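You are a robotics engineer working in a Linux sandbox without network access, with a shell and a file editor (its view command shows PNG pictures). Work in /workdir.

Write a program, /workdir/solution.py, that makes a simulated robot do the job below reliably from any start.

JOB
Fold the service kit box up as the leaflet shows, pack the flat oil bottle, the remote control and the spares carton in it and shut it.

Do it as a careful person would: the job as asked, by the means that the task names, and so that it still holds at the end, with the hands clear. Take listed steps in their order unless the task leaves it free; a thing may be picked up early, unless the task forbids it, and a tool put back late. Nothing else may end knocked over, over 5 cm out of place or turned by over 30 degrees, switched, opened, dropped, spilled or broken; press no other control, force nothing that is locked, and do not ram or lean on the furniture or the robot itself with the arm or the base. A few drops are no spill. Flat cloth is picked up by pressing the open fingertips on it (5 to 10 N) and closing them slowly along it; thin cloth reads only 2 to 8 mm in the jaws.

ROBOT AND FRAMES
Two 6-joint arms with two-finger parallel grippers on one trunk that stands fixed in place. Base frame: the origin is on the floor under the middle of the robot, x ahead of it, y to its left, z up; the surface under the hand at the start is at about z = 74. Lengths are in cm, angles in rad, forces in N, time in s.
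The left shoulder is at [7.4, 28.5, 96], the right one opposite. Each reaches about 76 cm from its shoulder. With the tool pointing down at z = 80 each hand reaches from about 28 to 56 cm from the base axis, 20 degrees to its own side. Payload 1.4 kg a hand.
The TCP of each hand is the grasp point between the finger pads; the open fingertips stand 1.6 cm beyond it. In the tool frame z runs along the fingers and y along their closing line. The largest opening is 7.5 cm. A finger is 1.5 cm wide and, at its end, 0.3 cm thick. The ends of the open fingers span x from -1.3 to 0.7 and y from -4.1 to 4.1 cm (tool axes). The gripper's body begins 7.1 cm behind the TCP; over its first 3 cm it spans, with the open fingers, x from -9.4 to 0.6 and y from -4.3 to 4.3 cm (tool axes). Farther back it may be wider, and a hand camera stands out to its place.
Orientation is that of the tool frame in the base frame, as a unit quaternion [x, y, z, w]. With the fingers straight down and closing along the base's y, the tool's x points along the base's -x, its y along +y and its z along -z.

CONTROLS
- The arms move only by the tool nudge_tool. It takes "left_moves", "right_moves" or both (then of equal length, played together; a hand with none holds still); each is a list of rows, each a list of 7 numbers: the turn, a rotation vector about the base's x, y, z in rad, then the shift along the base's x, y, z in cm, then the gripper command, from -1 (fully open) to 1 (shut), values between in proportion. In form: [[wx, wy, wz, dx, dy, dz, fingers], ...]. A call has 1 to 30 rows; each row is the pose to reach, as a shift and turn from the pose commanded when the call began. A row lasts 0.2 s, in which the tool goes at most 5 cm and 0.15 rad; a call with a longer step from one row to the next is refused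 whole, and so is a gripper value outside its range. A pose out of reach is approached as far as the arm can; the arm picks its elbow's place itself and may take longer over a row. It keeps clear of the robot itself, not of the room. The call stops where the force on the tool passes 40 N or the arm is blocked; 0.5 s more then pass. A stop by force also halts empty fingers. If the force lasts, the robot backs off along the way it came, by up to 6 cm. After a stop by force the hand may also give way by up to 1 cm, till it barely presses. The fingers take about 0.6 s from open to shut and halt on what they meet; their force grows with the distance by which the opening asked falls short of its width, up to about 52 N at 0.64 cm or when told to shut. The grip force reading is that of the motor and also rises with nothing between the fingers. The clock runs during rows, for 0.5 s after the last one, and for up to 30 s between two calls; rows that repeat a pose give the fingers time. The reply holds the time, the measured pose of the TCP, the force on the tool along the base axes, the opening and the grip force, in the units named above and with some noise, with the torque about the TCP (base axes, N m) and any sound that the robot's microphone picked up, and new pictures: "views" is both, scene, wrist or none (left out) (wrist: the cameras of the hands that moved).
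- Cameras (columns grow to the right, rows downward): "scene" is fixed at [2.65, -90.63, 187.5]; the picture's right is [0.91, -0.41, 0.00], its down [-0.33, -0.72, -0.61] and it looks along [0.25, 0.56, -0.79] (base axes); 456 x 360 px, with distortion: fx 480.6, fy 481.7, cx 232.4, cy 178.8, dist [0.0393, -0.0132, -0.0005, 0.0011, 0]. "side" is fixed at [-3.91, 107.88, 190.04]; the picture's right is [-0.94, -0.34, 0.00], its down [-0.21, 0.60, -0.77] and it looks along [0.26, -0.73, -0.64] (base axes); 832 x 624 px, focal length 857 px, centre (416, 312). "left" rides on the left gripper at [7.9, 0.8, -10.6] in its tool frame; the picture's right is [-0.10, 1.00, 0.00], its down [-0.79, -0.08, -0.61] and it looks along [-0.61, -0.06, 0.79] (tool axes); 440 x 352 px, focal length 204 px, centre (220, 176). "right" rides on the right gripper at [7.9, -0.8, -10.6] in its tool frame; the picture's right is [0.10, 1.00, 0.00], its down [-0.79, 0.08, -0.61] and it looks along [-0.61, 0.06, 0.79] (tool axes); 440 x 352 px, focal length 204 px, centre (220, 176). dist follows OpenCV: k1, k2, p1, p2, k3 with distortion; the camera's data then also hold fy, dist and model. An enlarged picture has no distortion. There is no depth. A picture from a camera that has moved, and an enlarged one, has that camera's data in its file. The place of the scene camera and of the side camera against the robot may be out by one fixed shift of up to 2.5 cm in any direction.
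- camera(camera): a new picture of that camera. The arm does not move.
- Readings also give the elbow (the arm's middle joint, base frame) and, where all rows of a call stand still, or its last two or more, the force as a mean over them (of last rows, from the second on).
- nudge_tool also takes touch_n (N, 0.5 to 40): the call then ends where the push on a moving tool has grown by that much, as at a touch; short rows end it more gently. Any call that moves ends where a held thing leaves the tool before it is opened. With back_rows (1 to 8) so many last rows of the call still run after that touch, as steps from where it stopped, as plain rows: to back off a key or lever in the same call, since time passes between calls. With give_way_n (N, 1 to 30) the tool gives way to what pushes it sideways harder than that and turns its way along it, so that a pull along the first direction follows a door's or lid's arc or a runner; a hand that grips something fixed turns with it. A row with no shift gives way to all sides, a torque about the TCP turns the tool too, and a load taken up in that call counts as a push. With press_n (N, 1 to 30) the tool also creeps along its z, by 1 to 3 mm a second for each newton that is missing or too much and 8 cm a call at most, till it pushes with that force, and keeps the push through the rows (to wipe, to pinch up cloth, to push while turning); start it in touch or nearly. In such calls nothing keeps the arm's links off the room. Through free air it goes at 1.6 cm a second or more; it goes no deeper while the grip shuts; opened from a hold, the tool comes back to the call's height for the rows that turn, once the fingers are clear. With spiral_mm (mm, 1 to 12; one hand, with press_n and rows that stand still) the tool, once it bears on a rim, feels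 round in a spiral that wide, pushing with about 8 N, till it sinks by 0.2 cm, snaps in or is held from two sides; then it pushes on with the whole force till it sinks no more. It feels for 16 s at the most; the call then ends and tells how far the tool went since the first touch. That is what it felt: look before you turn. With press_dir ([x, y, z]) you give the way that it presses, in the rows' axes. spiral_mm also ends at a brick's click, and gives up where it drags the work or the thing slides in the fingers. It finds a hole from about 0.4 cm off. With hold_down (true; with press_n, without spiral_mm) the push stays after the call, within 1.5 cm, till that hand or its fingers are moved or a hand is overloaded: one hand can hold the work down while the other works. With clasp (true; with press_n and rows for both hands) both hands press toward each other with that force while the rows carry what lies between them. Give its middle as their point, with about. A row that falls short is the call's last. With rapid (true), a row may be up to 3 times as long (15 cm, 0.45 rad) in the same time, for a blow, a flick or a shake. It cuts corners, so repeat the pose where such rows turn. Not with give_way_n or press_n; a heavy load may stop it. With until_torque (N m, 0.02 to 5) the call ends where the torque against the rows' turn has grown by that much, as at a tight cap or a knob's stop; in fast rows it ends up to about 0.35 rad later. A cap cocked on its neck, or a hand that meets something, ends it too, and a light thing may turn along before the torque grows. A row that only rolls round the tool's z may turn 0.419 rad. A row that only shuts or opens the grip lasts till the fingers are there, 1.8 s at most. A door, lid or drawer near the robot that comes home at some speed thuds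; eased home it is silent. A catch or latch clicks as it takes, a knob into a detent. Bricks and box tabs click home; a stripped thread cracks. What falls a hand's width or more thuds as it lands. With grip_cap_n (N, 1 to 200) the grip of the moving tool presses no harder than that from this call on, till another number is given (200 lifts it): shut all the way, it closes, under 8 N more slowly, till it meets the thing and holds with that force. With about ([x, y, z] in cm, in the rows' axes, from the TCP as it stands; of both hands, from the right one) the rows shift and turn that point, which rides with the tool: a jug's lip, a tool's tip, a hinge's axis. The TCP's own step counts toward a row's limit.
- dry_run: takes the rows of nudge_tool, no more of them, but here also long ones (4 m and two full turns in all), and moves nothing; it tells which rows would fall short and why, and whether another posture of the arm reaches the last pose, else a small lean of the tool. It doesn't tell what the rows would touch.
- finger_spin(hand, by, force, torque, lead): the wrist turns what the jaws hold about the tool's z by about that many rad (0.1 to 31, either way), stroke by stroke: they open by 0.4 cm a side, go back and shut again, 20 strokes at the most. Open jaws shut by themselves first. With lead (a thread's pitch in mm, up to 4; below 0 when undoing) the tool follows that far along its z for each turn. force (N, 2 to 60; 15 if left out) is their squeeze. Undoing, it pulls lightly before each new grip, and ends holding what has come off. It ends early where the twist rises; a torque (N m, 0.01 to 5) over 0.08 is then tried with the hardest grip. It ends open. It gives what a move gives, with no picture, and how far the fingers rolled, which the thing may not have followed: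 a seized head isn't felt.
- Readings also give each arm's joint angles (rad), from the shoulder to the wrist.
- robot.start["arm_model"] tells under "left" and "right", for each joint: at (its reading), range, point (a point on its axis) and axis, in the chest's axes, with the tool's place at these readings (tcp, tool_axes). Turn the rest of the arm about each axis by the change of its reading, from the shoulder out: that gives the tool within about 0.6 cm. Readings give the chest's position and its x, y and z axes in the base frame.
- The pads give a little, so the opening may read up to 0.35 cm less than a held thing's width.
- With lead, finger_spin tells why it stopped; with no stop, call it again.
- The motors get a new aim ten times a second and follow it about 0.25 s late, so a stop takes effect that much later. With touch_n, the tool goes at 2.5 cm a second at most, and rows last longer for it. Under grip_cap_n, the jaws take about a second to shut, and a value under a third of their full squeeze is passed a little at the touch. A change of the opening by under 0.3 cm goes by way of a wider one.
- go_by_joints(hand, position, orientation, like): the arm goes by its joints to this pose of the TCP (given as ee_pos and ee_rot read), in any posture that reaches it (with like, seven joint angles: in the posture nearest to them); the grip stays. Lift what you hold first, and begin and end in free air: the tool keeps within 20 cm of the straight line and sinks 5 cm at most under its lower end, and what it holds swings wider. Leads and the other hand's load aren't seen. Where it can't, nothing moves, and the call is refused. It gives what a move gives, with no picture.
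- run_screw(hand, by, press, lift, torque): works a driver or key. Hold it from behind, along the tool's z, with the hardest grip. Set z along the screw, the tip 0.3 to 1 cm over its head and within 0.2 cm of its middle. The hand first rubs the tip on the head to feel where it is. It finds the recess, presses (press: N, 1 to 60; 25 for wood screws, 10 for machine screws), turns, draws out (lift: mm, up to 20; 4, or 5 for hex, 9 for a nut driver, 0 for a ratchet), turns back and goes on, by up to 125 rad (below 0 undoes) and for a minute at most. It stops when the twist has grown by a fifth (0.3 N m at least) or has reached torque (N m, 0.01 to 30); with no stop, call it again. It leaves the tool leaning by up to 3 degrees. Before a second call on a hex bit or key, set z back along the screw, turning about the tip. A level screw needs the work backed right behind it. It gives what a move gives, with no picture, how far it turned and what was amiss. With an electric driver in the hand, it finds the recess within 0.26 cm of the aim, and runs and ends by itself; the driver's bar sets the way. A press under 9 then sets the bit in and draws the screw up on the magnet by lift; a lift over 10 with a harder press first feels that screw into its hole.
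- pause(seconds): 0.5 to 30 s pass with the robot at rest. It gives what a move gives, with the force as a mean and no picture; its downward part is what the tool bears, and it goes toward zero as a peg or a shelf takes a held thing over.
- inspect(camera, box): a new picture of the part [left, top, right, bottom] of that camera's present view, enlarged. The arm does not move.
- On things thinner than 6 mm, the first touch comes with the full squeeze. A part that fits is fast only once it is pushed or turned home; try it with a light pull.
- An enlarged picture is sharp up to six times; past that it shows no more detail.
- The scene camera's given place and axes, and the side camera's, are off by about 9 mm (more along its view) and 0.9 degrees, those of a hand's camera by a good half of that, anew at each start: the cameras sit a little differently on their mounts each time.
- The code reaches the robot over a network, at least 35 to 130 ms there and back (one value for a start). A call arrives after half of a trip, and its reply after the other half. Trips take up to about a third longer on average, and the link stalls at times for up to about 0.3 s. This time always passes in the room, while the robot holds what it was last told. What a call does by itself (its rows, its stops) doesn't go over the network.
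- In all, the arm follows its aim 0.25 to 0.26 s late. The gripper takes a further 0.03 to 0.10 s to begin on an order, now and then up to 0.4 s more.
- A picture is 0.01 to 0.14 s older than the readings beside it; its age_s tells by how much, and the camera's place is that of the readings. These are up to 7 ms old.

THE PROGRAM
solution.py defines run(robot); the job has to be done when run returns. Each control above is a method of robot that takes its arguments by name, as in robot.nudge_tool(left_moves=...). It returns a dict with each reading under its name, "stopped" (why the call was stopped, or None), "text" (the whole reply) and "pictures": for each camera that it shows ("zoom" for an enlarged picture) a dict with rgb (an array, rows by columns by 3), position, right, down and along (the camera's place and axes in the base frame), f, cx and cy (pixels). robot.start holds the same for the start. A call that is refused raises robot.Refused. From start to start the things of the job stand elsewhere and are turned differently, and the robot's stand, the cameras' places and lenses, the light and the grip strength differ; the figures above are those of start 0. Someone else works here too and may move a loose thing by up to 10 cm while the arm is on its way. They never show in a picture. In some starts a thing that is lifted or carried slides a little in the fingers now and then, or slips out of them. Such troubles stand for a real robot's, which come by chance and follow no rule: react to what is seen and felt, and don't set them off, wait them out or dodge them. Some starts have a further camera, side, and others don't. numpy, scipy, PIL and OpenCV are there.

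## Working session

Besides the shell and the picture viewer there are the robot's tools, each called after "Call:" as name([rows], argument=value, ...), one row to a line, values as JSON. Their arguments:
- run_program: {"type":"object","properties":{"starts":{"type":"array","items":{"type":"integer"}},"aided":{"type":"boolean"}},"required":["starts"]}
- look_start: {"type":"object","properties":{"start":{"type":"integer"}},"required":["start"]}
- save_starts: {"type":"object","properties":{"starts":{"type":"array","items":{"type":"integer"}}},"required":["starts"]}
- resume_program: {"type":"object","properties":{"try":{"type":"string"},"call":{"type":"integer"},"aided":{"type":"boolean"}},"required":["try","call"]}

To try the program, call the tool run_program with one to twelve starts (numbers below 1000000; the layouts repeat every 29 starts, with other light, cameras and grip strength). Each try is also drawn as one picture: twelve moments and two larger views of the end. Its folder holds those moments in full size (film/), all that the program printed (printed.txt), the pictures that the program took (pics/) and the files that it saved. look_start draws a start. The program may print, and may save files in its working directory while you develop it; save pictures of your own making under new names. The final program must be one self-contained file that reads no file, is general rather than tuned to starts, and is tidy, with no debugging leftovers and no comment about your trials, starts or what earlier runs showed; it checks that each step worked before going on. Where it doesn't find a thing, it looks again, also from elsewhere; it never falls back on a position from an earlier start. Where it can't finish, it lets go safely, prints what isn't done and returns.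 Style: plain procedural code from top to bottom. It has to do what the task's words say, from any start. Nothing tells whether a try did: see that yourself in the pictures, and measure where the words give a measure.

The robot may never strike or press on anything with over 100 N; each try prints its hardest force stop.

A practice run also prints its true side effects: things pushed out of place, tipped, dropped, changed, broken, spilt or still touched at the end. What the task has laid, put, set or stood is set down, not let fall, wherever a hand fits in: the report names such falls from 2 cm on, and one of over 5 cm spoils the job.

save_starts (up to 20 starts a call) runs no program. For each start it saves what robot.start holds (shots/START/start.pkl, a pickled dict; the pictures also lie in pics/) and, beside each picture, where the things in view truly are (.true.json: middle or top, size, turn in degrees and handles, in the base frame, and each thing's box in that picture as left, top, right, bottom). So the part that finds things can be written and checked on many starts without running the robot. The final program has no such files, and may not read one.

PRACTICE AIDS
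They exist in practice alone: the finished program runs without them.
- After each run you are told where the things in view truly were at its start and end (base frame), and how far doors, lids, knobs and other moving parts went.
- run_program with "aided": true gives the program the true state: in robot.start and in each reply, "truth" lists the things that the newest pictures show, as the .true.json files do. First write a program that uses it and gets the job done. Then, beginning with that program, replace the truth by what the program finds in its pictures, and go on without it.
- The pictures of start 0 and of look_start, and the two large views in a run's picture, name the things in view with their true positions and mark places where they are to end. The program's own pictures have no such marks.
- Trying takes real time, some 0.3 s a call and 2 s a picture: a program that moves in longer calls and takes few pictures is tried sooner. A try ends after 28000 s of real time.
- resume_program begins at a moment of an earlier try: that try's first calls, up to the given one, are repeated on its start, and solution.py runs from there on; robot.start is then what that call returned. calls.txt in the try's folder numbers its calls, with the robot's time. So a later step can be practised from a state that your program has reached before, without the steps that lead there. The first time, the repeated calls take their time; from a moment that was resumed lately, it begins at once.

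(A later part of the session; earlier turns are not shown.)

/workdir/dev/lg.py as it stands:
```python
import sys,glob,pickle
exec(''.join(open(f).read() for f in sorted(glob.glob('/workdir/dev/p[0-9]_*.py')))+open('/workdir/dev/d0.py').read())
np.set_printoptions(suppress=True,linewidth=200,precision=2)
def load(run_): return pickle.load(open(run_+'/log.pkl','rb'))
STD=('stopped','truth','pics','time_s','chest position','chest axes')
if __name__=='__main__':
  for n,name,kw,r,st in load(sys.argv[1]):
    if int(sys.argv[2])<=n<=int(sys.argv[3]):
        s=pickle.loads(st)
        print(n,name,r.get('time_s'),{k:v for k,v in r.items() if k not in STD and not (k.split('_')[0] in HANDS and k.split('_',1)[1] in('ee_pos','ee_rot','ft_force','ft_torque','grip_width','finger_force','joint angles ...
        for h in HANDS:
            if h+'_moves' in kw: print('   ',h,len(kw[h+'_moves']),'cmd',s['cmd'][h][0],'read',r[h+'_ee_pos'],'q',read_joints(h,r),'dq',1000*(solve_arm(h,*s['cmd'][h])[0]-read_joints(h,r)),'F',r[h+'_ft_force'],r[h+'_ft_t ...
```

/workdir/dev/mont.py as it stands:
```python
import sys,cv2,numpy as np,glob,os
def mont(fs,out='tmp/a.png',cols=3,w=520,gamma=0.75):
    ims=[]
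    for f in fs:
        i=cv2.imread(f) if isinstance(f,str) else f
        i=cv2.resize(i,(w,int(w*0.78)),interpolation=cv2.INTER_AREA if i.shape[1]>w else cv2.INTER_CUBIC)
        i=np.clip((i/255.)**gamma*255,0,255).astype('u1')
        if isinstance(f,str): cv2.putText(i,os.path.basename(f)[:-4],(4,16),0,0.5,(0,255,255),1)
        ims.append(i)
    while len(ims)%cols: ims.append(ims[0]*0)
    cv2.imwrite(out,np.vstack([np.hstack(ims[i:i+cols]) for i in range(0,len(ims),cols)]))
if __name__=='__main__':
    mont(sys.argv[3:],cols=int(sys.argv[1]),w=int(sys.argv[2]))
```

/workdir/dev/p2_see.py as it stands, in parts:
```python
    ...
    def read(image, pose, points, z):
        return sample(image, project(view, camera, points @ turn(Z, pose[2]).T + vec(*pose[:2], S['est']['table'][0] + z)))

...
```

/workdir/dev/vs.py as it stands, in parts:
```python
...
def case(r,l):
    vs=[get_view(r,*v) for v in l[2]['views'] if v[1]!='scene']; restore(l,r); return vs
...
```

```bash
cd /workdir; cat dev/p5_pack.py dev/p6_job.py
```

```text
# ---------------------------------------------------------------- the things to be packed

def footprint(name, pose, across=0.0, along=0.0):
    """Points on the bench under a thing at a pose (x, y, turn), with a border round it."""
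    half = vec(ITEMS[name][0] / 2 + across, ITEMS[name][1] / 2 + along, 0)
    grid = np.array([(x, y, 0) for x in np.linspace(-1, 1, 5) for y in np.linspace(-1, 1, 7)]) * half
    return grid @ turn(Z, pose[2]).T + vec(*pose[:2], S['est']['table'][0])


def hover(hand, name, goal, heights):
    """Come down over a thing step by step and look at it each time; goal() gives the hand's goal from its pose."""
    for height in heights:
        for _ in range(3):
            before, wanted = S['items'][name], above(hand, goal(), height)
            if margin(hand, goal()) < -0.02:
                raise Trouble('the %s is out of reach' % name)
            far = np.linalg.norm(wanted['p'] - S['goal'][hand]['p']) > 8
            views = wrist_views(travel(hand, wanted, 'wrist') if far else move(views='wrist', **{hand: wanted}))
            found = find_item(name, views, before)
            if found is None:
                S['items'][name] = None
                raise Trouble('the %s is not where it was' % name)
            found[2] = before[2] + (found[2] - before[2] + np.pi / 2) % np.pi - np.pi / 2
            S['items'][name] = found
            if np.linalg.norm(found[:2] - before[:2]) < 0.25 * height:
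                break


def draw_in(name):
    """The shut fingertips press on a thing that lies far off and draw it nearer."""
    def spot(hand):
        x, y, turned = S['items'][name]
        ends = [vec(x, y, S['est']['table'][0] + ITEMS[name][2]) + way * (ITEMS[name][3] - ITEMS[name][1] / 2 - 0.7) * turn(Z, turned)[:, 1] for way in (1, -1)]
        return min(ends, key=lambda p: np.linalg.norm(p - SHOULDER[hand]))

    def way(hand, lean, roll):
        p = spot(hand)
        out = outward(hand, p)
        length = np.clip((p - SHOULDER[hand]) @ out - 43, 4, 22)
        R = natural(hand, p, lean, roll)
        return [aim(p + 0.25 * Z, R, f=-7 * Z), aim(p + 0.25 * Z - length * out, R, f=-7 * Z - 2 * out)]

    hand = 'left' if S['items'][name][1] > 0 else 'right'
    option = choose(way, (np.arange(0, 1.11, 0.1), (-1.57, -1.2, 0, 1.2, 1.57)), lambda hand, lean, roll: 0.3 * lean ** 2, (hand,))[1]
    say('draw', name, hand, option)
    withdraw()
    hover(hand, name, lambda: way(hand, *option)[0], (7, 2.5))
    first, last = way(hand, *option)
    move(**{hand: above(hand, first, 0.8)})
    settle(hand)
    move(step=0.5, still=2, **{hand: first}); trace(hand)
    move(step=1, **{hand: [{'f': last['f']}, last]}); trace(hand)
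    let_go(hand)
    S['items'][name] = S['items'][name] + (last['p'] - first['p']) * vec(1, 1, 0)
    withdraw()
    seek(name)


def grip_pose(pose, z, way, lean, w, swing=0.0):
    """Fingers across a thing that lies at a pose (x, y, turn) on a surface at height z."""
    R = tool_axes(-Z, way * turn(Z, pose[2])[:, 0]) @ turn(X, swing) @ turn(Y, lean)
    return aim(vec(*pose[:2], z + 0.45 + 0.5 * abs(lean)) + 0.6 * np.tan(lean) * unit(R[:, 0] * vec(1, 1, 0)), R, w)


def carry(name, target, z):
    """Take a thing across its width and set it down at a target (x, y, turn) on a surface at height z."""
    width = ITEMS[name][0]

    def ends(hand, first, second, lean, swing):
        return [grip_pose(S['items'][name], S['est']['table'][0], first, lean, width + 2.6, swing),
                grip_pose(target, z, second, lean, width + 1)]

    if S['items'][name] is None:
        seek(name)
    try:
        hand, option = choose(ends, ((1, -1), (1, -1), np.arange(-0.45, 0.46, 0.15), (-0.15, 0, 0.15)),
                              lambda hand, first, second, lean, swing: 0.3 * lean ** 2 + 3 * swing ** 2)
    except Trouble:
        return draw_in(name)
    say('carry', name, hand, option)
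    withdraw()
    hover(hand, name, lambda: ends(hand, *option)[0], (8, 2.8))
    take, put = ends(hand, *option)
    settle(hand)
    move(step=0.8, **{hand: take}); trace(hand)
    if miss(hand)[2] > 0.8:
        raise Trouble('a finger came down on the %s' % name)
    move(still=5, grip_cap_n=25, **{hand: {'w': 0}}); trace(hand)
    holds = lambda: abs(S['reply'][hand + '_grip_width'] - width + 0.15) < 0.6
    if not holds():
        raise Trouble('the fingers missed the %s' % name)
    S['carrying'], S['items'][name] = hand, None
    move(**{hand: above(hand, {**take, 'w': 0}, 3.5)})
    if holds():
        travel(hand, above(hand, {**put, 'w': 0}, 3.5)); trace(hand)
    if not holds():
        raise Trouble('the %s slipped out of the fingers' % name)
    settle(hand)
    move(step=0.8, **{hand: [{**put, 'w': 0}, {'f': -3 * Z}]}); trace(hand)
    S['carrying'], S['items'][name] = None, target.copy()
    move(still=3, grip_cap_n=200, **{hand: {'w': put['w'], 'f': np.zeros(3)}})
    views = wrist_views(move(views='wrist', **{hand: above(hand, put, 9)})); trace(hand)
    S['items'][name] = find_item(name, views, target)


def seek(name):
    """Find a thing again: in the last pictures, or else from more and more places."""
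    for stations in ((), LOOKOUTS, MORE_LOOKOUTS):
        if stations:
            withdraw()
        S['items'][name] = find_item(name, look_around(stations) if stations else S.pop('views', []))
        if S['items'][name] is not None:
            return
    raise Trouble('the %s is nowhere to be seen' % name)


def in_the_way(points, place):
    """Which of the points the blank passes over on its way to the work place, or the fingers do there."""
    hit = np.zeros(len(points), bool)
    for share in np.linspace(0, 1, 9):
        origin, axes = box_frame(passage(place, share))
        x, y, _ = ((points - origin) @ axes).T
        for half, low, high in ((15, -13.5, 13.5), (13.5, 13.5, 27), (9.8, -18.6, 32)) + ((6, -22.5, 35.5), (17.5, -15.5, 26)) * int(share):
            hit |= (np.abs(x) < half) & (y > low) & (y < high)
    return hit


def choose_place():
    """Where to work on the box: square to the robot, within both arms' reach, and with few things in the way."""
    turned = np.pi * np.round(S['est']['box'][2] / np.pi)
    x = min(np.clip(S['edge'] + 13, 38, 40), S['far'][np.abs(MAP_Y) < 28].min() - 17)
    places = [vec(x, y * np.cos(turned), turned) for y in (-9, -11, -7, -13, -5)]
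    return min(places, key=lambda place: sum(in_the_way(footprint(n, pose), place).any() for n, pose in S['items'].items()))


def park(name):
    """Put a thing down on a free part of the bench, out of the box's way."""
    if S['items'][name] is None:
        seek(name)
    now = S['items'][name]
    shoulder = SHOULDER['left' if now[1] > 0 else 'right']
    others = np.vstack([footprint(n, pose) for n, pose in S['items'].items() if n != name and pose is not None] + [np.zeros(3)])
    places = [vec(x, shoulder[1] + y, turned) for x in range(24, 54, 2) for y in range(-22, 23, 2) for turned in (0, np.pi / 2)]
    places.sort(key=lambda p: abs(np.linalg.norm(p[:2] - shoulder[:2]) - 36) + 0.5 * np.linalg.norm(p[:2] - now[:2]))
    for place in places:
        points = footprint(name, place, 2.5, 1)
        cells = np.int32((points[:, :2] - (MAP_X[0], MAP_Y[0])) / 0.5)
        if (S['free'][cells[:, 0], cells[:, 1]].all() and np.linalg.norm(place[:2] - shoulder[:2]) < 50
                and cdist(points, others).min() > 2 and not in_the_way(points, S['place']).any()):
            say('park', name, place)
            return carry(name, place, S['est']['table'][0])
    raise Trouble('there is no free place for the %s' % name)


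def pack(name):
    bring()
    carry(name, vec(*on_box(*ITEMS[name][5])[:2], S['est']['box'][2]), on_box(0, 0, CARD)[2])


def packed(name):
    if S['items'][name] is None:
        return False
    origin, axes = box_frame()
    return (np.abs((footprint(name, S['items'][name]) - origin) @ axes)[:, :2] < (10.8, 8.8)).all()


# ---------------------------------------------------------------- shutting

def lid_angles(total, flap=None):
    """The lid turned by a total angle from lying flat: first the back wall rises, then the lid bends."""
    return {'back': min(total, 90), 'lid': max(total - 90, 0), 'flap': angle('flap') if flap is None else flap}


def bear_on(frame, place, R, edge):
    """Where the shut fingers' tips are when they touch a lid panel from outside, over a place on it,
    and how far they then stand off the card."""
    axes, origin = frame
    points = SHUT @ R.T @ axes
    lead = points[(place[1] + points[:, 1] > edge[0]) & (place[1] + points[:, 1] < edge[1]), 2].max()
    return origin + axes @ vec(*place, -CARD / 2 - lead), lead


def lower_lid(upto=145):
    """The shut fingers take the lid up and over while the other hand holds the front wall down."""
    begin = min(angle('back') + angle('lid'), upto - 1)
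    frames = {a: panel_frames(with_angles(lid_angles(a)))['lid'] for a in (30, 45, 60, 75, 90, 105, 118, 130, 138, upto)}
    frames[begin] = panel_frames(S['est'])['lid']

    def pose(hand, lean, roll, swing, a, force=2.0):
        R = natural(hand, on_box(0, 5), lean, roll, swing)
        tip, lead = bear_on(frames[a], (0, np.interp(a, (20, 60, 110, 145), (26.9, 26.0, 26.0, 24))), R, (13, 28.3))
        return {**aim(tip, R, f=force * frames[a][0] @ vec(0, -np.interp(a, (30, 60), (1.5, 0)), 1)), 'lead': lead}

    hand, option, hold = choose_pair(
        lambda hand, *o: [pose(hand, *o, a) for a in (begin, 90, 118, upto)], POSTURES,
        lambda hand, lean, roll, swing: 0.15 * (lean ** 2 + swing ** 2) + 0.1 * pose(hand, lean, roll, swing, 90)['lead'],
        [(0.003 * abs(x), on_box(x, -7.95, 5.1)) for x in (-6, -3, 0, 3, 6)], 12, lid_angles(118), lid_angles(132), lid_angles(upto))
    say('lower', hand, option, 'hold', held(hold))
    withdraw()
    take_hold(OTHER[hand], hold); trace(OTHER[hand])
    start = pose(hand, *option, begin, 0)
    start['p'] = start['p'] + box_dir(0, 4)
    travel(hand, above(hand, start, 6))
    move(**{hand: start})
    for part in ((begin, 30, 45, 60, 75), (90, 105, 118), (130, 138, upto)):
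        way = [pose(hand, *option, a) for a in part if a >= begin]
        if way:
            move(step=1.2, views=V, **{hand: way}); trace(hand)
    call('pause', seconds=8)
    back_off(OTHER[hand], 6)
    expect(lid_angles(upto))
    return hand


def stand_behind(hand):
    """The shut fingers stand on the bench against the back wall, as a post. Returns their goal."""
    def post(hand, lean, roll, swing, force=0.0):
        R = natural(hand, on_box(0, 9), lean, roll, swing)
        points = SHUT @ R.T @ box_frame()[1]
        lead = [-points[(points[:, 2] > low) & (points[:, 2] < 4.9), 1].min() for low in (-9, 3.9)]
        return {**aim(on_box(0, 8.5 + lead[0], -points[:, 2].min()), R, f=force * box_dir(0, -0.2, -1)), 'lead': lead}

    card = card_balls()[0]
    card = card[card[:, 2] > on_box(0, 0, 6.5)[2]], 0.3
    posts = ranked(hand, lambda hand, *o: [post(hand, *o, 20)], POSTURES,
                   lambda hand, *o: 0.2 * (o[0] ** 2 + o[2] ** 2) + 0.1 * post(hand, *o)['lead'][0] - 0.5 * np.diff(post(hand, *o)['lead'])[0])
    option = next((f[1] for f in posts if gap(arm_balls(hand, f[2][0]), card) > 0), None)
    if option is None:
        raise Trouble('there is no room behind the box')
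    stand = post(hand, *option)
    say('post', option, stand['lead'], stand['R'][:, 2])
    near = lambda y, z: above(hand, {**stand, 'p': stand['p'] + box_dir(0, y)}, z)
    move(**{hand: [near(2, 14), near(2.5, 8), near(1.5, 0.6), near(0, 0.5)]})
    settle(hand)
    move(still=2, **{hand: [stand, post(hand, *option, 20)]}, views=V); trace(hand)
    S['est']['box'] = S['est']['box'] + box_dir(0, 0.2)
    return [near(0, 0), near(2, 1), near(2, 9)]


def tuck_flap(rear):
    """The front hand takes the lid over, with one fingertip on the flap and the other on the lid itself.
    It presses the flap in and leads it down behind the front wall, while the rear hand stands behind the box."""
    front, rests, now, width = OTHER[rear], angle('flap'), 90 + angle('lid'), 3.6

    def pose(hand, place, lean, finger, tilt, a, b, push=(0, 0), off=0.0):
        R, frames = askew(box_dir(1, 0), box_dir(0, -1), tilt * DEG, lean, finger), panel_frames(with_angles(lid_angles(a, b)))
        across, (axes, origin) = -finger * width * R[:, 1], frames['flap']
        low = min((across @ -frames['lid'][0][:, 2] - CARD / 2) / np.sin(b * DEG), 2.4)
        tip = origin + axes @ vec(place, 28.27 + low, -CARD / 2 - off)
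        return aim(tip + 0.5 * abs(lean) * Z, R, width, finger, box_dir(0, *push))

    def press(hand, place, lean, finger, tilt, a, force):
        R = askew(box_dir(1, 0), box_dir(0, -1), tilt * DEG, lean, finger)
        axes, origin = panel_frames(with_angles(lid_angles(a)))['lid']
        return aim(origin + axes @ vec(place, 25.2, -CARD / 2) + 0.5 * abs(lean) * Z, R, width, -finger, -force * Z)

    busy = arm_balls(rear, S['goal'][rear])
    options = ranked(front, lambda hand, *o: [pose(hand, *o, now, rests), pose(hand, *o[:3], 25, 165, 112, (5, -3)), press(hand, *o[:3], -8, 180, 10)],
                     ((-3, 0, 3), np.arange(-0.45, 0.46, 0.15), (1, -1), (25, 35, 45)),
                     lambda hand, place, lean, finger, tilt: 0.01 * abs(place) + 0.4 * lean ** 2 + 0.003 * tilt)
    option = next((f[1] for f in options if gap(arm_balls(front, f[2][0]), busy) > 1.5), None)
    if option is None:
        raise Trouble('the flap cannot be reached')
    say('tuck', option)
    start = pose(front, *option, now, rests, off=2)
    move(**{front: [{**start, 'p': start['p'] + box_dir(0, -7, 1)}, {'p': start['p'] + box_dir(0, -2, 1)}]}, views=V); trace(front)
    move(step=1, **{front: [pose(front, *option, now, rests, off=1), pose(front, *option, now + 3, rests + 8, (2, -3))]}, views=V); trace(front)
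    back_off(rear, 5)
    away, option = stand_behind(rear), option[:3]
    push(front, [pose(front, *option, 25, *step) for step in
                 ((150, 72, (3, -3)), (153, 90, (4, -3)), (156, 104, (5, -3)), (160, 112, (5, -3)), (164, 113, (5, -3)),
                  (168, 112, (5, -3)), (171, 106, (4, -3)))], most=14)
    peek()
    push(front, [press(front, *option, *step) for step in ((20, 173, 2), (10, 176, 2), (-2, 178, 2), (-8, 180, 2), (-8, 180, 2))], most=14)
    call('pause', seconds=10)
    peek()
    move(**{rear: away}, views=V); trace(rear)
    move(step=0.7, **{front: [{'f': np.zeros(3)}, above(front, S['goal'][front], 0.7)]}, views=V); trace(front)
    move(step=0.7, **{front: above(front, S['goal'][front], 6)}, views=V); trace(front)
    expect({'back': 90, 'lid': 90, 'flap': 90})


def shut_lid():
    bring()
    tuck_flap(lower_lid())


# ---------------------------------------------------------------- the job

LOOKOUTS = ((26, 22, 0.1, 0), (36, 24, 0.25, 0))
MORE_LOOKOUTS = ((24, 40, 0.2, 0.6), (38, 34, 0.5, 0.3), (36, 13, 0.3, 0), (44, 18, 0.55, 0))


def find_everything():
    withdraw()
    views = look_around(LOOKOUTS)
    withdraw()
    if not find_blank(views + [look('scene')]):
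        views += look_around(MORE_LOOKOUTS)
        withdraw()
        if not find_blank(views):
            raise Trouble('the flat box is nowhere to be seen')
    survey()
    map_bench(views)
    for name in ITEMS:
        S['views'] = views
        seek(name)
    observe()


def make_room():
    S['place'] = choose_place()
    say('place', S['place'], 'edge', S['edge'], 'far', S['far'].min())
    for name in ITEMS:
        until(lambda: S['items'][name] is not None and not in_the_way(footprint(name, S['items'][name]), S['place']).any(),
              None, park, name)


def fold_box():
    for name in ('side+', 'side-'):
        until(lambda: angle(name) > 81, name, fold_panel, name, tries=6)
    for name in ('ear+', 'ear-', 'rear+', 'rear-'):
        until(lambda: angle(name) > 76, name, turn_ear, name)
    for name in ('side+', 'side-'):
        until(lambda: angle(name) > 84.5, name, stand_up, name)
    until(lambda: raised('front') > 30, 'front', fold_panel, 'front', tries=6)
    for name in ('side+', 'side-'):
        until(lambda: angle(name) > 84.5, name, stand_up, name)
    until(lambda: angle('front') > 80 and angle('top') + angle('inner') > 160, 'front', roll_front)
    for name in ('rear+', 'rear-'):
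        until(lambda: angle(name) > 78, name, turn_ear, name)
    for name, least in (('wing+', 84), ('wing-', 84), ('flap', 35)):
        until(lambda: angle(name) > least, name, fold_panel, name, tries=6)
    until(lambda: angle('back') + angle('lid') > 13, 'lid', raise_back)


def pack_box():
    for name in ITEMS:
        until(lambda: packed(name), None, pack, name, tries=6)


def shut_box():
    until(lambda: angle('back') > 80 and angle('back') + angle('lid') > 172, 'lid', shut_lid, tries=TRIES)


def job(robot):
    start_estimates(robot.start)
    start_arms(robot)
    steps = [('finding the box and the things', find_everything), ('making room', make_room),
             ('folding the box', fold_box), ('packing it', pack_box), ('shutting it', shut_box)]
    try:
        while steps:
            steps[0][1]()
            steps.pop(0)
        withdraw()
        print('The box is folded, packed and shut.')
    except (Trouble, robot.Refused) as why:
        print('Stopped because %s. Not done: %s.' % (why, ', '.join(step[0] for step in steps)))
        say('STOPPED', why)
        release()
```

```bash
cd /workdir; cat dev/d0.py dev/e0.py dev/e1.py dev/build.py dev/mock.py; cat tmp/reach.txt
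```

```text
# ======== development harness
import pickle, time, traceback, base64
LOG = []
MOCK = False
V = None
LAST = 'wrist'
TRIES = 2
VAR = (1, 2.5)
AID = {'blank', 'bench', 'item', 'track'}
_call = call
def call(name, **args):
    r = _call(name, **args)
    S['n'] = S.get('n', 0) + 1
    rec = {k: v for k, v in r.items() if k not in ('pictures', 'text')}
    rec['pics'] = {c: {a: b for a, b in p.items() if a != 'rgb'} for c, p in (r.get('pictures') or {}).items()}
    if not MOCK:
        for c, p in (r.get('pictures') or {}).items():
            cv2.imwrite('c%03d_%s.png' % (S['n'], c), p['rgb'][:, :, ::-1])
        LOG.append((S['n'], name, args, rec, pickle.dumps({k: v for k, v in S.items() if k not in ('robot', 'reply', 'views', 'scene', 'free', 'T') and not k.startswith('_')})))
    T = things(r); S.setdefault('T', {}).update(T)
    if r.get('stopped'): say('STOP', r['stopped'][:110])
    snd = [l for l in r['text'].split('\n') if l and name == 'nudge_tool' and not l.startswith(('left_', 'right_', 'chest', 'time_s')) and 'joints allow' not in l and 'stops so far' not in l and not r.get('stopped')]
    if snd: say('NOTE', snd)
    return r
_take_view = take_view
def take_view(camera, pic):
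    v = _take_view(camera, pic) if 'rgb' in pic else {}
    v['n'] = S.get('n', 0)
    return v
def note(kind, **data):
    if not MOCK: LOG.append((S.get('n', 0), kind, data, {}, pickle.dumps({k: v for k, v in S.items() if k not in ('robot', 'reply', 'views', 'scene', 'free') and not k.startswith('_')})))
def ids(views): return [(v['n'], v.get('camera')) for v in views]
def say(*a):
    with open('out.txt', 'a') as f: f.write('[%d] ' % S.get('n', 0) + ' '.join(str(np.round(x, 2)) if isinstance(x, (np.ndarray, float)) else str(tuple(round(float(y), 2) if isinstance(y, float) else y for y in x)) if isinstance(x, (tuple, list)) else str(x) for x in a) + '\n')
NAMES = {'left side': 'side-', 'right side': 'side+', 'left front ear': 'ear-', 'right front ear': 'ear+', 'left back ear': 'rear-', 'right back ear': 'rear+', 'front wall': 'front', 'wall top': 'top', 'inner wall': 'inner', 'back wall': 'back', 'lid': 'lid', 'lid flap': 'flap', 'left lid wing': 'wing-', 'right lid wing': 'wing+', 'flat oil bottle': 'oil bottle'}
def things(r):
    out = {}
    for x in r.get('truth') or []:
        n = x['name'].replace('service kit ', '').replace('box ', '')
        if NAMES.get(n, n) in PANELS or NAMES.get(n, n) in ITEMS or n == 'box': out[NAMES.get(n, n)] = x
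    return out
def true_box(T):
    b = T['box']; a = np.radians(b['yaw']); num = []
    for n in ('front', 'back'):
        if n in T: num.append((vec(*T[n]['pivot']) - b['centre']) * (1 if n == 'back' else -1))
    for n in ('side+', 'side-'):
        if n in T: num.append(turn(Z, np.pi / 2) @ (vec(*T[n]['pivot']) - b['centre']) * (1 if n == 'side+' else -1))
    if num:
        d = np.sum(num, 0); a2 = np.arctan2(-d[0], d[1]); a += np.clip((a2 - a + np.pi) % (2 * np.pi) - np.pi, -.009, .009)
    return vec(*b['centre'][:2], a)
def hinges(r, T=None):
    T = T or things(r); out = []
    for n in CREASES + ['box']:
        if n in T:
            t = '%s=%.0f' % (n, T[n]['now']) if n != 'box' else 'box %s %s t%s' % (T['box']['centre'], T['box']['yaw'], T['box']['tilt'])
            if t.replace('-0', '0') != S.setdefault('_h', {}).get(n, n + '=0'): out.append(t)
            S['_h'][n] = t.replace('-0', '0')
    return ' '.join(out)
def peek(tag='', rad=16):
    if MOCK or 'side' not in S['cams']: return
    p = S['cams']['side']; L = (on_box(0, 0, 3) - p['position']) @ picture_axes(p); u, v = p['f'] * L[:2] / L[2] + [p['cx'], p['cy']]; s = p['f'] * rad / L[2]
    r = call('inspect', camera='side', box=[int(max(0, u - s * 1.3)), int(max(0, v - s)), int(min(832, u + s * 1.3)), int(min(624, v + s))]); say(tag, 'peek', hinges(r))
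def run(robot):
    np.set_printoptions(suppress=True, linewidth=200)
    try:
        if RESUME:
            S.update(pickle.loads(base64.b64decode(RESUME))); S['robot'] = robot; S['reply'] = robot.start
            if 'scene' not in S: S['scene'] = _take_view('scene', {**S['cams']['scene'], 'rgb': np.zeros((360, 456, 3), 'u1')})
            if 'edge' in S: S['free'] = true_free()
        else:
            if not MOCK: pickle.dump({k: v for k, v in robot.start.items()}, open('start.pkl', 'wb'))
            S['cams'] = {c: {a: b for a, b in p.items() if a != 'rgb'} for c, p in robot.start['pictures'].items()}
            S['T'] = things(robot.start)
        main(robot)
    except Exception:
        say(traceback.format_exc())
    finally:
        say('END', S['reply']['time_s'])
        if not MOCK: pickle.dump(LOG, open('log.pkl', 'wb'))
def held(hold): return (*(box_frame()[1].T @ (hold['p'] - on_box(0, 0)))[:2], *hold['R'][:2, 2])
def trace(h, tag=''):
    if MOCK: return
    r = S['reply']; o, A = box_frame(); g = S['goal'][h]; R = hand_pose(h)[1]
    f = lambda v, k=1: ','.join('%.*f' % (k, x) for x in v)
    z = A.T @ R[:, 2]; want = g['p'] + g['e'] * g['R'][:, 1]
    say(tag, h[0].upper(), f(A.T @ (want - o)), 'miss', f(A.T @ (fingertip(h) - want)), 'tilt', f(np.degrees(np.arctan2(z[:2], -z[2])), 0), 'w', r[h + '_grip_width'], '%.0fN' % r[h + '_finger_force'],
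        'f', f(A.T @ g['f'], 0), 'F', f(A.T @ vec(*r.get(h + '_mean force', r[h + '_ft_force'])), 0), hinges(r))
# ---- truth in place of seeing
LAYOUT = [(48.9, -0.1), (47.8, 7.6), (40.8, -7.7), (46.6, -1.6), (46.8, 1.0), (44.8, -10.8), (48.4, -14.9), (41.3, -7.9), (46.2, -12.2), (41.1, -7.5), (45.5, -19.4), (33.7, -17.7), (39.0, -18.0), (41.3, -12.5), (47.6, -1.7), (47.0, -3.3), (49.7, -14.3), (45.3, -8.2), (47.5, -9.7), (38.1, 8.0), (43.0, -7.5), (51.2, -11.6), (41.1, 8.3), (38.4, -16.5), (46.2, -6.3), (50.3, -16.5), (52.7, 5.4), (37.8, -1.9), (44.3, -2.1)]
EDGES = [23,23,21,25,31,23,25,21,22,22,27,19,17,30,25,31,27,28,29,23,23,33,23,18,28,22,31,17,25]
FEET = [(70,-2,72,-34),(66,-8,76,26),(56,36,65,-4),(71,29,73,-12),(76,4,80,36),(68,27,72,-12),(66,-26,70,12),(60,-30,72,5),(69,-38,69,5),(64,15,66,-24),(72,20,78,-20),(53,14,67,-25),(59,27,65,-15),(72,22,74,-22),(66,23,73,-15),(71,15,77,-30),(70,20,76,-20),(73,6,73,-32),(70,-7,72,30),(63,-30,72,8),(62,31,73,-8),(71,17,79,-22),(63,21,69,-12),(55,-22,60,20),(70,-22,78,15),(65,10,66,-28),(72,11,76,-28),(60,18,70,-14),(66,0,74,35)]
def gauged(b):
    g, at = S['gauge'], S['anchor']
    return np.r_[(turn(Z, g[2]) @ vec(*(b[:2] - at[:2]), 0))[:2] + at[:2] + g[:2], b[2] + g[2]]
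def true_free():
    x, y = np.meshgrid(MAP_X, MAP_Y, indexing='ij')
    return (x > S['edge'] + 1) & (x < S['far'][None] - 2) & (y > -48) & (y < 42) & ((y < 32) | (x < 42))
_find_blank, _map_bench, _find_item = find_blank, map_bench, find_item
def find_blank(views):
    note('find_blank', views=ids(views))
    S['anchor'] = true_box(S['T']); S['est']['box'] = S['anchor'].copy(); S['gauge'] = np.zeros(3)
    S['lay'] = int(np.argmin(np.linalg.norm(np.array(LAYOUT) - S['anchor'][:2], axis=1)))
    return True
_survey = survey
def survey():
    if not MOCK: say('agree', _survey())
    S['gauge'] = S['est']['box'] - S['anchor']; say('layout', S.get('lay'), 'gauge', S['gauge'], S['est']['table'])
def map_bench(views):
    note('map_bench', views=ids(views))
    S['edge'] = EDGES[S['lay']] + S['gauge'][0]; x0, y0, x1, y1 = FEET[S['lay']]
    ends = sorted([(y0, x0), (y1, x1)])
    S['far'] = np.where((MAP_Y > ends[0][0] - 2) & (MAP_Y < ends[1][0] + 2), np.interp(MAP_Y, *zip(*ends)), 200.0)
    S['free'] = true_free()
def find_item(name, views, near=None):
    note('find_item', name=name, views=ids(views), near=near)
    if MOCK and near is not None: return near.copy()
    if MOCK and S['items'].get(name) is not None: return S['items'][name]
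    if not views or name not in S['T']: return None
    x = S['T'][name]; b = gauged(vec(*x['centre'][:2], np.radians(x['yaw'])))
    if near is not None: say('item', name, b - near, 'z', x['centre'][2], 'tilt', x['tilt'])
    return b
_track = track
def track(views, name):
    note('track', name=name, views=ids(views))
    if MOCK: return
    T = S['T']; b = gauged(true_box(T)); b[2] = S['est']['box'][2] + (b[2] - S['est']['box'][2] + np.pi) % (2 * np.pi) - np.pi
    S['est']['box'] = b
    expect({n: T[n]['now'] for n in CREASES if n in T})
    say('SEEN t=%.0f' % S['reply']['time_s'], b, ' '.join('%s=%.0f' % (n, angle(n)) for n in CREASES if abs(angle(n)) > 1.5))
def main(robot):
    job(robot)
def main(robot):
    global V
    V = 'wrist'
    S['T'] = things(robot.start); track([], None)
    shut_lid(); withdraw(); peek(); call('pause', seconds=20); observe('lid')
"""build.py exp.py [run_dir call]  -> solution.py"""
import sys,glob,pickle,base64
src=''.join(open(f).read() for f in sorted(glob.glob('/workdir/dev/p[0-9]_*.py')))+open('/workdir/dev/d0.py').read()
res='None'
if len(sys.argv)>2:
    L=pickle.load(open(sys.argv[2]+'/log.pkl','rb')); n=int(sys.argv[3])
    off=L[-1][0]-int(open(sys.argv[2]+'/calls.txt').read().strip().split('\n')[-1].split()[0])
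    st=pickle.loads([l for l in L if l[0]==n+off][0][4]); st['n']=n; print('offset',off,[l[1] for l in L if l[0]==n+off])
    res=repr(base64.b64encode(pickle.dumps(st)).decode())
src+='\nRESUME = '+res+'\n'+open(sys.argv[1]).read()
compile(src,'solution.py','exec')
open('/workdir/solution.py','w').write(src)
"""kinematic mock: python3 dev/mock.py start  (uses solution.py)"""
import sys,pickle,json,glob,os,time
sys.path.insert(0,'/workdir/dev')
from lay import layout
def load(path='/workdir/solution.py'):
    G={}; exec(compile(open(path).read(),path,'exec'),G); return G
class Mock:
    class Refused(Exception): pass
    def __init__(s,G,n):
        s.G=G; s.start=pickle.load(open('/workdir/shots/%d/start.pkl'%n,'rb')); s.start['truth']=list(layout(n).values()); s.r=dict(s.start); s.t=0; s.calls=0
    def nudge_tool(s,**k):
        G=s.G; np=G['np']; S=G['S']; r=dict(s.r); r['stopped']=None; r['text']='heard: click' if k.get('grip_cap_n')==14 else ''; r['truth']=[]; r['pictures']={}
        for h in G['HANDS']:
            if h+'_moves' in k:
                q=S['want'][h].copy(); w=S['goal'][h]['w']
                if k.get('grip_cap_n')==25 and S['goal'][h]['p'][2]<75.1 and abs(S['goal'][h]['R'][2,1])<.3: s.hold=h,(4.2 if h=='left' else 3.6)
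                if k.get('grip_cap_n')==200: s.hold=None
                if getattr(s,'hold',None) and s.hold[0]==h: w=s.hold[1]
                if h=='left': q=(q-[0,0,0,0,np.pi,0])*[-1,1,1,1,-1,-1]
                r[h+'_joint angles']=[q[0],q[1],0,*q[2:]]; r[h+'_grip_width']=round(w,2); n=len(k[h+'_moves']); r[h+'_finger_force']=10
                if k.get('views'): r['pictures'][h]={}
        s.t+=0.2*n+0.7; s.calls+=1; r['time_s']=s.t; s.r=r
        g=G['gap'](*[G['arm_balls'](h,S['goal'][h]) for h in G['HANDS']])
        if g<1: G['say']('ARMS',g)
        return r
    def go_by_joints(s,**k): return s.r
    def pause(s,seconds): s.t+=seconds; return s.r
    def inspect(s,**k): return {**s.r,'pictures':{'zoom':{}}}
    def camera(s,**k): return {**s.r,'pictures':{k['camera']:{}}}
if __name__=='__main__':
    d='/workdir/tmp/m%s'%sys.argv[1]; os.makedirs(d,exist_ok=True); os.chdir(d); open('out.txt','w').close()
    G=load(); G['MOCK']=True
    m=Mock(G,int(sys.argv[1]))
    if len(sys.argv)>2:
        L=pickle.load(open('/workdir/'+sys.argv[2]+'/log.pkl','rb')); m.r=[l for l in L if l[0]<=int(sys.argv[3]) and 'left_ee_pos' in l[3]][-1][3]; m.r['text']=''; m.r['pictures']={}; m.start=m.r
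    t=time.time(); G['run'](m); print(open('out.txt').read(), 'cpu %.1f'%(time.time()-t),'sim %.0f'%m.t,'calls',m.calls)
flap    .. .. .. .. .. | x. x. x. x. .. | x. x. x. x. x. | x. x. x. x. xx 
bflap   .. .. .. .. .. | .. .. .. .. .. | .. .. .. .. .. | .. .. .. .. .. 
wing+   .. .. .. .. .. | .. .. .. .. .. | .. .. .. .. a. | .. .. .. .. .a 
bwing+  .. .. .. .. .. | .. .. .. .. .. | .. .. .. .. .. | x. x. .. .. .. 
wing-   .. .. .. .. .. | .. .. .. .. .. | .. .. .. .. .. | .. .. .. .. .. 
bwing-  .. .. .. .. .. | .. .. .. .. .. | .. .. .. .. .. | .. .. .. .. .. 
back    .. .. .. .. .. | .. .. .. .. .. | .. .. .. .. .. | .. .. .. .. .. 
shut    .. .. .. .. .. | .. .. .. .. .. | .. .. .. .. .. | .. .. .. .. .. 
side+   .. .. .. .. .. | .. .. .. .. .. | .. .. .. .. .. | .. .. .. .. .. 
bside+  .. .. .. .. .. | .. .. .. .. .. | .. .. .. .. .. | .. .. .x .x xx 
side-   .. .. .. .. .. | .. .. .. .. .. | .. .. .. .. .. | .. .. .. .. .. 
bside-  .. .. .. .. .. | .. .. .. .. .. | .. .. .. .. .. | .. .. .. .. .. 
ear+    .. .. .. .. .. | .. .. .. .. .. | .. .. .. .. .. | .. .. .. .. .. 
ear-    .. .. .. .. .. | .. .. .. .. .. | .. .. .. .. .. | .. .. .. .. .. 
rear+   .. .. .. .. .. | .. .. .. .. .. | .. .. .. .. .. | .. .. .. .. .. 
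rear-   .. .. .. .. .. | .. .. .. .. .. | .. .. .. .. .. | .. .. .. .. .. 
up+     .. .. .. .. .. | .. .. .. .. .. | .. .. .. .. .. | .. .. .. .. .. 
up-     .. .. .. .. .. | .. .. .. .. .. | .. .. .. .. .. | .. .. .. .. .. 
bfront  .. .. .. .. .. | .. .. .. .. .. | .. .. .. .. .. | .. .. .. .. .. 
front   .. .. .. .. .. | .. .. .. .. .. | xx .x .x .. .. | xx .x .x .x .. 
roll    .. .. .. .. .. | .. .. .. .. .. | .. .. .. .. .. | .. .. .. .. .. 
```

```bash
cd /workdir; cat dev/vs.py dev/ev_item.py; ls runs | tail -30
```

```text
"""offline vision helpers"""
import sys; sys.path.insert(0,'/workdir/dev')
exec(open('/workdir/dev/lg.py').read().split('STD=')[0])
import os
_L={}
def runlog(r):
    if r not in _L: _L[r]=load('/workdir/runs/'+r)
    return _L[r]
def notes(r,kind): return [l for l in runlog(r) if l[1]==kind]
def restore(l,r):
    S.clear(); S.update(pickle.loads(l[4]))
def get_view(r,n,cam):
    l=[l for l in runlog(r) if l[0]==n and l[3].get('pics')][0]
    key=cam if cam in l[3]['pics'] else 'zoom'
    pic=dict(l[3]['pics'][key]); pic['rgb']=np.ascontiguousarray(cv2.imread('/workdir/runs/%s/c%03d_%s.png'%(r,n,key))[:,:,::-1])
    keep=dict(S); S.clear(); S.update(pickle.loads(l[4])); S['reply']=l[3]
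    v=_take_view(cam,pic); v['n']=n; S.clear(); S.update(keep); return v
def case(r,l):
    vs=[get_view(r,*v) for v in l[2]['views'] if v[1]!='scene']; restore(l,r); return vs
def truth_est():
    T=S['T']; b=gauged(true_box(T)) if 'gauge' in S else true_box(T); b[2]=S['est']['box'][2]+(b[2]-S['est']['box'][2]+np.pi)%(2*np.pi)-np.pi
    return {**S['est'],'box':b,**{n:vec(T[n]['now']*DEG) for n in CREASES if n in T}}
def draw(v,est,play=None,k=2,col=(0,255,0),img=None):
    im=cv2.resize(v['rgb'][:,:,::-1],None,fx=k,fy=k,interpolation=cv2.INTER_CUBIC) if img is None else img
    pose=camera_pose(v,est,play)
    for name,(R,t) in panel_frames(est).items():
        P=np.c_[PANELS[name][3],np.zeros(len(PANELS[name][3]))]@R.T+t
        if (((P-pose[0])@pose[1])[:,2]>1).all(): cv2.polylines(im,[np.int32(((project(v,pose,P)+.5)*k-.5)*16)],True,col,1,cv2.LINE_AA,4)
    return im
from mont import mont
exec(open('/workdir/dev/vs.py').read())
import time
ims=[]; t=time.time(); n=0
for r in sys.argv[1:]:
  lm=notes(r,'map_bench')
  if lm: vs=case(r,lm[0]); _map_bench(vs); keep={k:S[k] for k in('edge','far','free')}; print(r,'edge',S['edge'])
  for l in notes(r,'find_item'):
    name,near=l[2]['name'],l[2]['near']
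    if not l[2]['views']: continue
    vs=case(r,l)
    if lm: S.update(keep)
    else: S['free']=true_free()
    S['_c']=[]; f=_find_item(name,vs,near); x=S['T'][name]; b=gauged(vec(*x['centre'][:2],np.radians(x['yaw']))); n+=1
    good=sorted([c for c in S['_c'] if np.linalg.norm(c[2][:2]-b[:2])<5],key=lambda c:-c[0])[:1]; bad=sorted([c for c in S['_c'] if np.linalg.norm(c[2][:2]-b[:2])>=5],key=lambda c:-c[0])[:1]
    if f is not None: d=f-b; d[2]=(d[2]+np.pi/2)%np.pi-np.pi/2
    print('  ',l[0],name[:3],None if f is None else d,*['%.2f %s'%(c[0],np.array(c[1])) for c in good],*['| false %.2f %s %s'%(c[0],np.array(c[1]),c[2][:2].round()) for c in bad if c[0]>.3])
    for c in bad:
        if c[0]>.3:
            v=c[3]; g=np.stack(np.meshgrid(np.arange(-6,6,.1),np.arange(-8,8,.1),[0]),-1)[:,:,0]@turn(Z,c[2][2]).T+vec(*c[2][:2],75); px=project(v,camera_pose(v,S['est']),g)
            im=np.dstack([sample(v['rgb'][...,k],px) for k in(2,1,0)]); cv2.putText(im,'%s %.2f'%(name[:3],c[0]),(2,12),0,.45,(0,255,255)); ims.append(im)
print((time.time()-t)/n)
while len(ims)%10 or not ims: ims.append(np.zeros((160,120,3),'u1'))
cv2.imwrite('/workdir/tmp/a.png',np.vstack([np.hstack(ims[i:i+10]) for i in range(0,len(ims),10)]))
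060_start24
060_start26
060_start4
060_start5
060_start7
060_start9
061_start0
061_start11
061_start13
061_start19
061_start21
061_start22
061_start24
061_start26
061_start4
061_start5
061_start7
061_start9
062_start1
062_start13
062_start19
062_start21
062_start22
062_start26
062_start3
062_start4
062_start5
062_start7
062_start8
062_start9
```

```bash
cd /workdir; python3 - <<'E'
import re
s=open('dev/ev_item.py').read()
s=s.replace("  if lm: vs=case(r,lm[0]); _map_bench","  lm=[l for l in lm if l[2]['views']]\n  if lm: vs=case(r,lm[0]); _map_bench")
open('dev/ev_item.py','w').write(s)
E
head -c 700 dev/lg.py; OMP_NUM_THREADS=1 python3 dev/ev_item.py 057_start7 059_start4 059_start9 059_start11 059_start13 059_start19 059_start21 059_start22 059_start24 2>&1 | tail -70
```

```text
import sys,glob,pickle
exec(''.join(open(f).read() for f in sorted(glob.glob('/workdir/dev/p[0-9]_*.py')))+open('/workdir/dev/d0.py').read())
np.set_printoptions(suppress=True,linewidth=200,precision=2)
def load(run_): return pickle.load(open(run_+'/log.pkl','rb'))
STD=('stopped','truth','pics','time_s','chest position','chest axes')
if __name__=='__main__':
  for n,name,kw,r,st in load(sys.argv[1]):
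    if int(sys.argv[2])<=n<=int(sys.argv[3]):
        s=pickle.loads(st)
        print(n,name,r.get('time_s'),{k:v for k,v in r.items() if k not in STD and not (k.split('_')[0] in HANDS and k.split('_',1)[1] in('ee_pos','ee_rot','ft_force','ft_torque','grip_width','finger_force','joint angles','   420 oil None
   423 rem [-0.33 -0.15 -0.02] 0.66 [-0.09 -0.24] | false 0.51 [0.19 0.07] [87. 62.]
   426 spa [-0.07  0.42  0.01] 0.79 [-0.05 -0.05]
   508 oil [-0.12 -0.43  0.  ] 0.81 [0.15 0.01]
   509 oil [ 0.35 -0.31  0.05] 0.75 [0.15 0.02]
   521 oil [-0.15  0.36  0.02] 0.83 [0.01 0.12]
   526 rem [-0.18 -0.3  -0.03] 0.66 [-0.07 -0.29]
   527 rem [ 0.02 -0.3   0.02] 0.57 [-0.07 -0.28]
   540 rem [-0.12  0.17 -0.01] 0.67 [-0.28 -0.09]
   545 spa [-0.67  0.38 -0.03] 0.78 [-0.01 -0.01]
   546 spa [-0.42  0.13 -0.05] 0.74 [-0.04 -0.04]
   558 spa [-0.17 -0.39 -0.02] 0.79 [-0. -0.]
059_start4 edge 34.0
   17 oil [-0.32 -0.52  0.04] 0.82 [0.17 0.01] | false 0.33 [0.   0.14] [89. 59.]
   17 rem [-0.4   0.66  0.02] 0.63 [-0.08 -0.22] | false 0.38 [0.08 0.15] [64. 53.]
   17 spa [0.06 0.29 0.02] 0.86 [-0.05 -0.05]
   22 oil [-0.28 -0.1   0.  ] 0.79 [0.17 0.  ]
   23 oil [-0.02  0.18  0.04] 0.72 [0.18 0.01]
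   36 oil [-0.39 -0.34  0.02] 0.78 [0.18 0.01]
059_start9 edge 19.0
   17 oil [ 0.43 -0.18  0.05] 0.77 [0.02 0.27]
   17 rem [ 0.17 -0.28 -0.01] 0.66 [-0.3  -0.06] | false 0.48 [0.19 0.08] [84. 59.]
   17 spa [ 0.27  0.41 -0.01] 0.84 [-0.06 -0.06]
059_start11 edge 18.5
   17 oil [-0.38  0.01 -0.04] 0.81 [0.19 0.  ] | false 0.54 [0.12 0.03] [52. 62.]
   17 rem [-0.47  0.18 -0.02] 0.64 [-0.26 -0.09] | false 0.52 [0.03 0.13] [48. 57.]
   17 spa [-0.93  1.08  0.01] 0.75 [-0.07 -0.07]
   22 spa [-1.08  0.93 -0.01] 0.74 [-0.04 -0.04]
   23 spa [-0.88  0.73 -0.06] 0.68 [-0.03 -0.03]
   36 spa [-1.25  0.39 -0.  ] 0.74 [-0.06 -0.06]
059_start13 edge 28.5
   17 oil [-0.41 -0.07  0.02] 0.81 [0.   0.12] | false 0.47 [0.02 0.12] [83. 51.]
   17 rem [-0.66  1.41  0.  ] 0.61 [-0.22 -0.05] | false 0.54 [0.2  0.04] [92. 59.]
   17 spa [-0.4   0.56  0.03] 0.80 [-0.05 -0.05]
059_start19 edge 24.5
   17 oil [-0.44 -0.54 -0.  ] 0.81 [0.22 0.01]
   17 rem [-0.92 -0.69  0.  ] 0.68 [-0.09 -0.27] | false 0.49 [0.2  0.05] [89. 60.]
   17 spa [-0.33  0.78 -0.  ] 0.86 [-0.06 -0.06]
059_start21 edge 33.5
   17 oil [ 0.5  -0.32 -0.01] 0.81 [0.02 0.24]
   17 rem [ 0.61 -0.16  0.  ] 0.65 [-0.07 -0.19] | false 0.35 [0.04 0.09] [64. 59.]
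   17 spa [-0.23  0.18  0.06] 0.83 [-0.04 -0.04]
059_start22 edge 24.0
   17 oil [0.06 0.92 0.03] 0.79 [0.01 0.09] | false 0.31 [0.02 0.06] [79. 55.]
   17 rem [-0.16 -0.57  0.02] 0.68 [-0.33 -0.07] | false 0.46 [0.1  0.17] [53. 48.]
   17 spa [0.09 0.47 0.01] 0.81 [-0.06 -0.06]
059_start24 edge 30.0
   17 oil [-0.77 -0.49 -0.01] 0.77 [0.01 0.29] | false 0.31 [0.03 0.07] [84. 53.]
   17 rem [-0.82 -0.49 -0.01] 0.66 [-0.06 -0.27] | false 0.53 [0.19 0.09] [56. 44.]
   17 spa [-0.44  0.45 -0.01] 0.82 [-0.04 -0.04]
2.4684328124636696
```

```bash
cd /workdir; cat dev/reach.py; cat dev/ev_track.py; cat dev/out.sh
```

```text
"""reach.py file op... : which box places suit each step"""
import sys,os,copy
sys.path.insert(0,'/workdir/dev')
from mock import *
G=load(sys.argv[1]); G['MOCK']=True; os.makedirs('/workdir/tmp/mr',exist_ok=True); os.chdir('/workdir/tmp/mr')
np=G['np']; S=G['S']; msgs=[]; G['say']=lambda *a: msgs.append(a); G['bring']=lambda *a: None; G['peek']=lambda *a: None
sides={'side+':86,'side-':86}; ears={**sides,'ear+':85,'ear-':85,'rear+':85,'rear-':85}; fr={**ears,'front':90,'top':80,'inner':100}; wings={**fr,'wing+':88,'wing-':88}
OPS={'bside+':({},'fold_panel','side+'),'bside-':({'side+':86},'fold_panel','side-'),'side+':({'side+':14},'fold_panel','side+'),'side-':({'side+':86,'side-':20},'fold_panel','side-'),
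'ear+':(sides,'turn_ear','ear+'),'ear-':(sides,'turn_ear','ear-'),'rear+':(sides,'turn_ear','rear+'),'rear-':(sides,'turn_ear','rear-'),'up+':(ears,'stand_up','side+'),'up-':(ears,'stand_up','side-'),
'bfront':(ears,'fold_panel','front'),'front':({**ears,'top':9},'fold_panel','front'),'roll':({**ears,'front':42,'top':12,'inner':5},'roll_front'),
'bwing+':(fr,'fold_panel','wing+'),'wing+':({**fr,'wing+':14},'fold_panel','wing+'),'bwing-':(fr,'fold_panel','wing-'),'wing-':({**fr,'wing+':88,'wing-':22},'fold_panel','wing-'),
'bflap':(wings,'fold_panel','flap'),'flap':({**wings,'flap':22},'fold_panel','flap'),'back':({**wings,'flap':48},'raise_back'),'shut':({**wings,'flap':48,'back':22},'shut_lid')}
for op in sys.argv[2:] or OPS:
    ang,f,*args=OPS[op]; line=[]
    for x in (35.5,38,40.5,43):
        cell=''
        for y in (-14,-11.5,-9,-6.5,-4):
            bad=0
            for yaw in (-.07,.07):
                S.clear(); m=Mock(G,7); G['start_estimates'](m.start); G['start_arms'](m); S.update(edge=x-13,cams={},T={}); S['est']['box']=np.array([x,y,yaw]); S['est']['table'][0]=74
                S['far']=np.full(len(G['MAP_Y']),x+24.); G['withdraw'](); G['expect'](ang); msgs.clear()
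                try: G[f](*args); G['withdraw'](); c='a' if any(k[0]=='ARMS' for k in msgs) else '.'
                except G['Trouble'] as e: c='x' if 'cannot reach [' not in str(e) else 'r'
                cell+=c
            cell+=' '
        line.append(cell)
    print(op.ljust(7),'| '.join(line),flush=True)
exec(open('/workdir/dev/vs.py').read())
import time
def cases(runs):
    for r in runs:
        last=None
        for l in notes(r,'track'):
            if len([v for v in l[2]['views'] if v[1]!='scene'])<2: continue
            restore(l,r)
            if S['T']['box']['tilt']>10 or (r,l[0]) in(('056_start7',420),('057_start7',420)): continue
            e=truth_est(); key=np.r_[e['box']*(1,1,20),[e[n][0]/DEG/4 for n in CREASES]]
            if last is not None and np.abs(key-last).max()<1: continue
            last=key; yield r,l
def evaluate(runs,show=True):
    out=[]
    for r,l in cases(runs):
        vs=case(r,l); e=truth_est(); name=l[2]['name']; a=_track(vs,name)
        d=S['est']['box']-e['box']; da={n:angle(n)-e[n][0]/DEG for n in CREASES}
        out.append((r,l[0],name,d,da,{n:e[n][0]/DEG for n in CREASES},a))
        bad={n:(round(e[n][0]/DEG),round(angle(n))) for n in CREASES if abs(da[n])>(6 if 'side' in n or 'wing' in n else 9)}
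        if show and (bad or np.abs(d*(1,1,20)).max()>.6): print(r,l[0],name,a,d,bad)
    D=np.array([o[3] for o in out]); print(len(out),'box rms',np.sqrt((D**2).mean(0))*(1,1,57),'min agree',np.sort([min(o[6]) for o in out])[:5])
    for g in ('side','ear','rear','wing','flap','front','top','inner','back','lid'):
        t=''
        for lo,hi in ((-9,3),(3,35),(35,200)):
            x=np.array([o[4][n] for o in out for n in CREASES if n.strip('+-')==g and lo<o[5][n]<=hi and (lo>0 or o[2]==n)])
            if len(x): t+='  (%d..) n%d %.1f±%.1f'%(lo,len(x),np.median(x),x.std())
        print(g,t)
    return out
RUNS=['059_start%d'%k for k in(4,9,11,13,19,21,22,24)]+['056_start7','057_start7','058_start7']
if __name__=='__main__':
    exec(os.environ.get('X',''))
    evaluate(sys.argv[1:] or RUNS)
cat /workdir/runs/$1*/out.txt | sed -E -e 's/np.float64//g' -e 's/([0-9]\.[0-9]{2})[0-9]{6,}(e-[0-9]+)?/\1/g' -e 's/-0\.0\b/0/g' -e 's/ +/ /g' | cut -c1-${2:-170}
```

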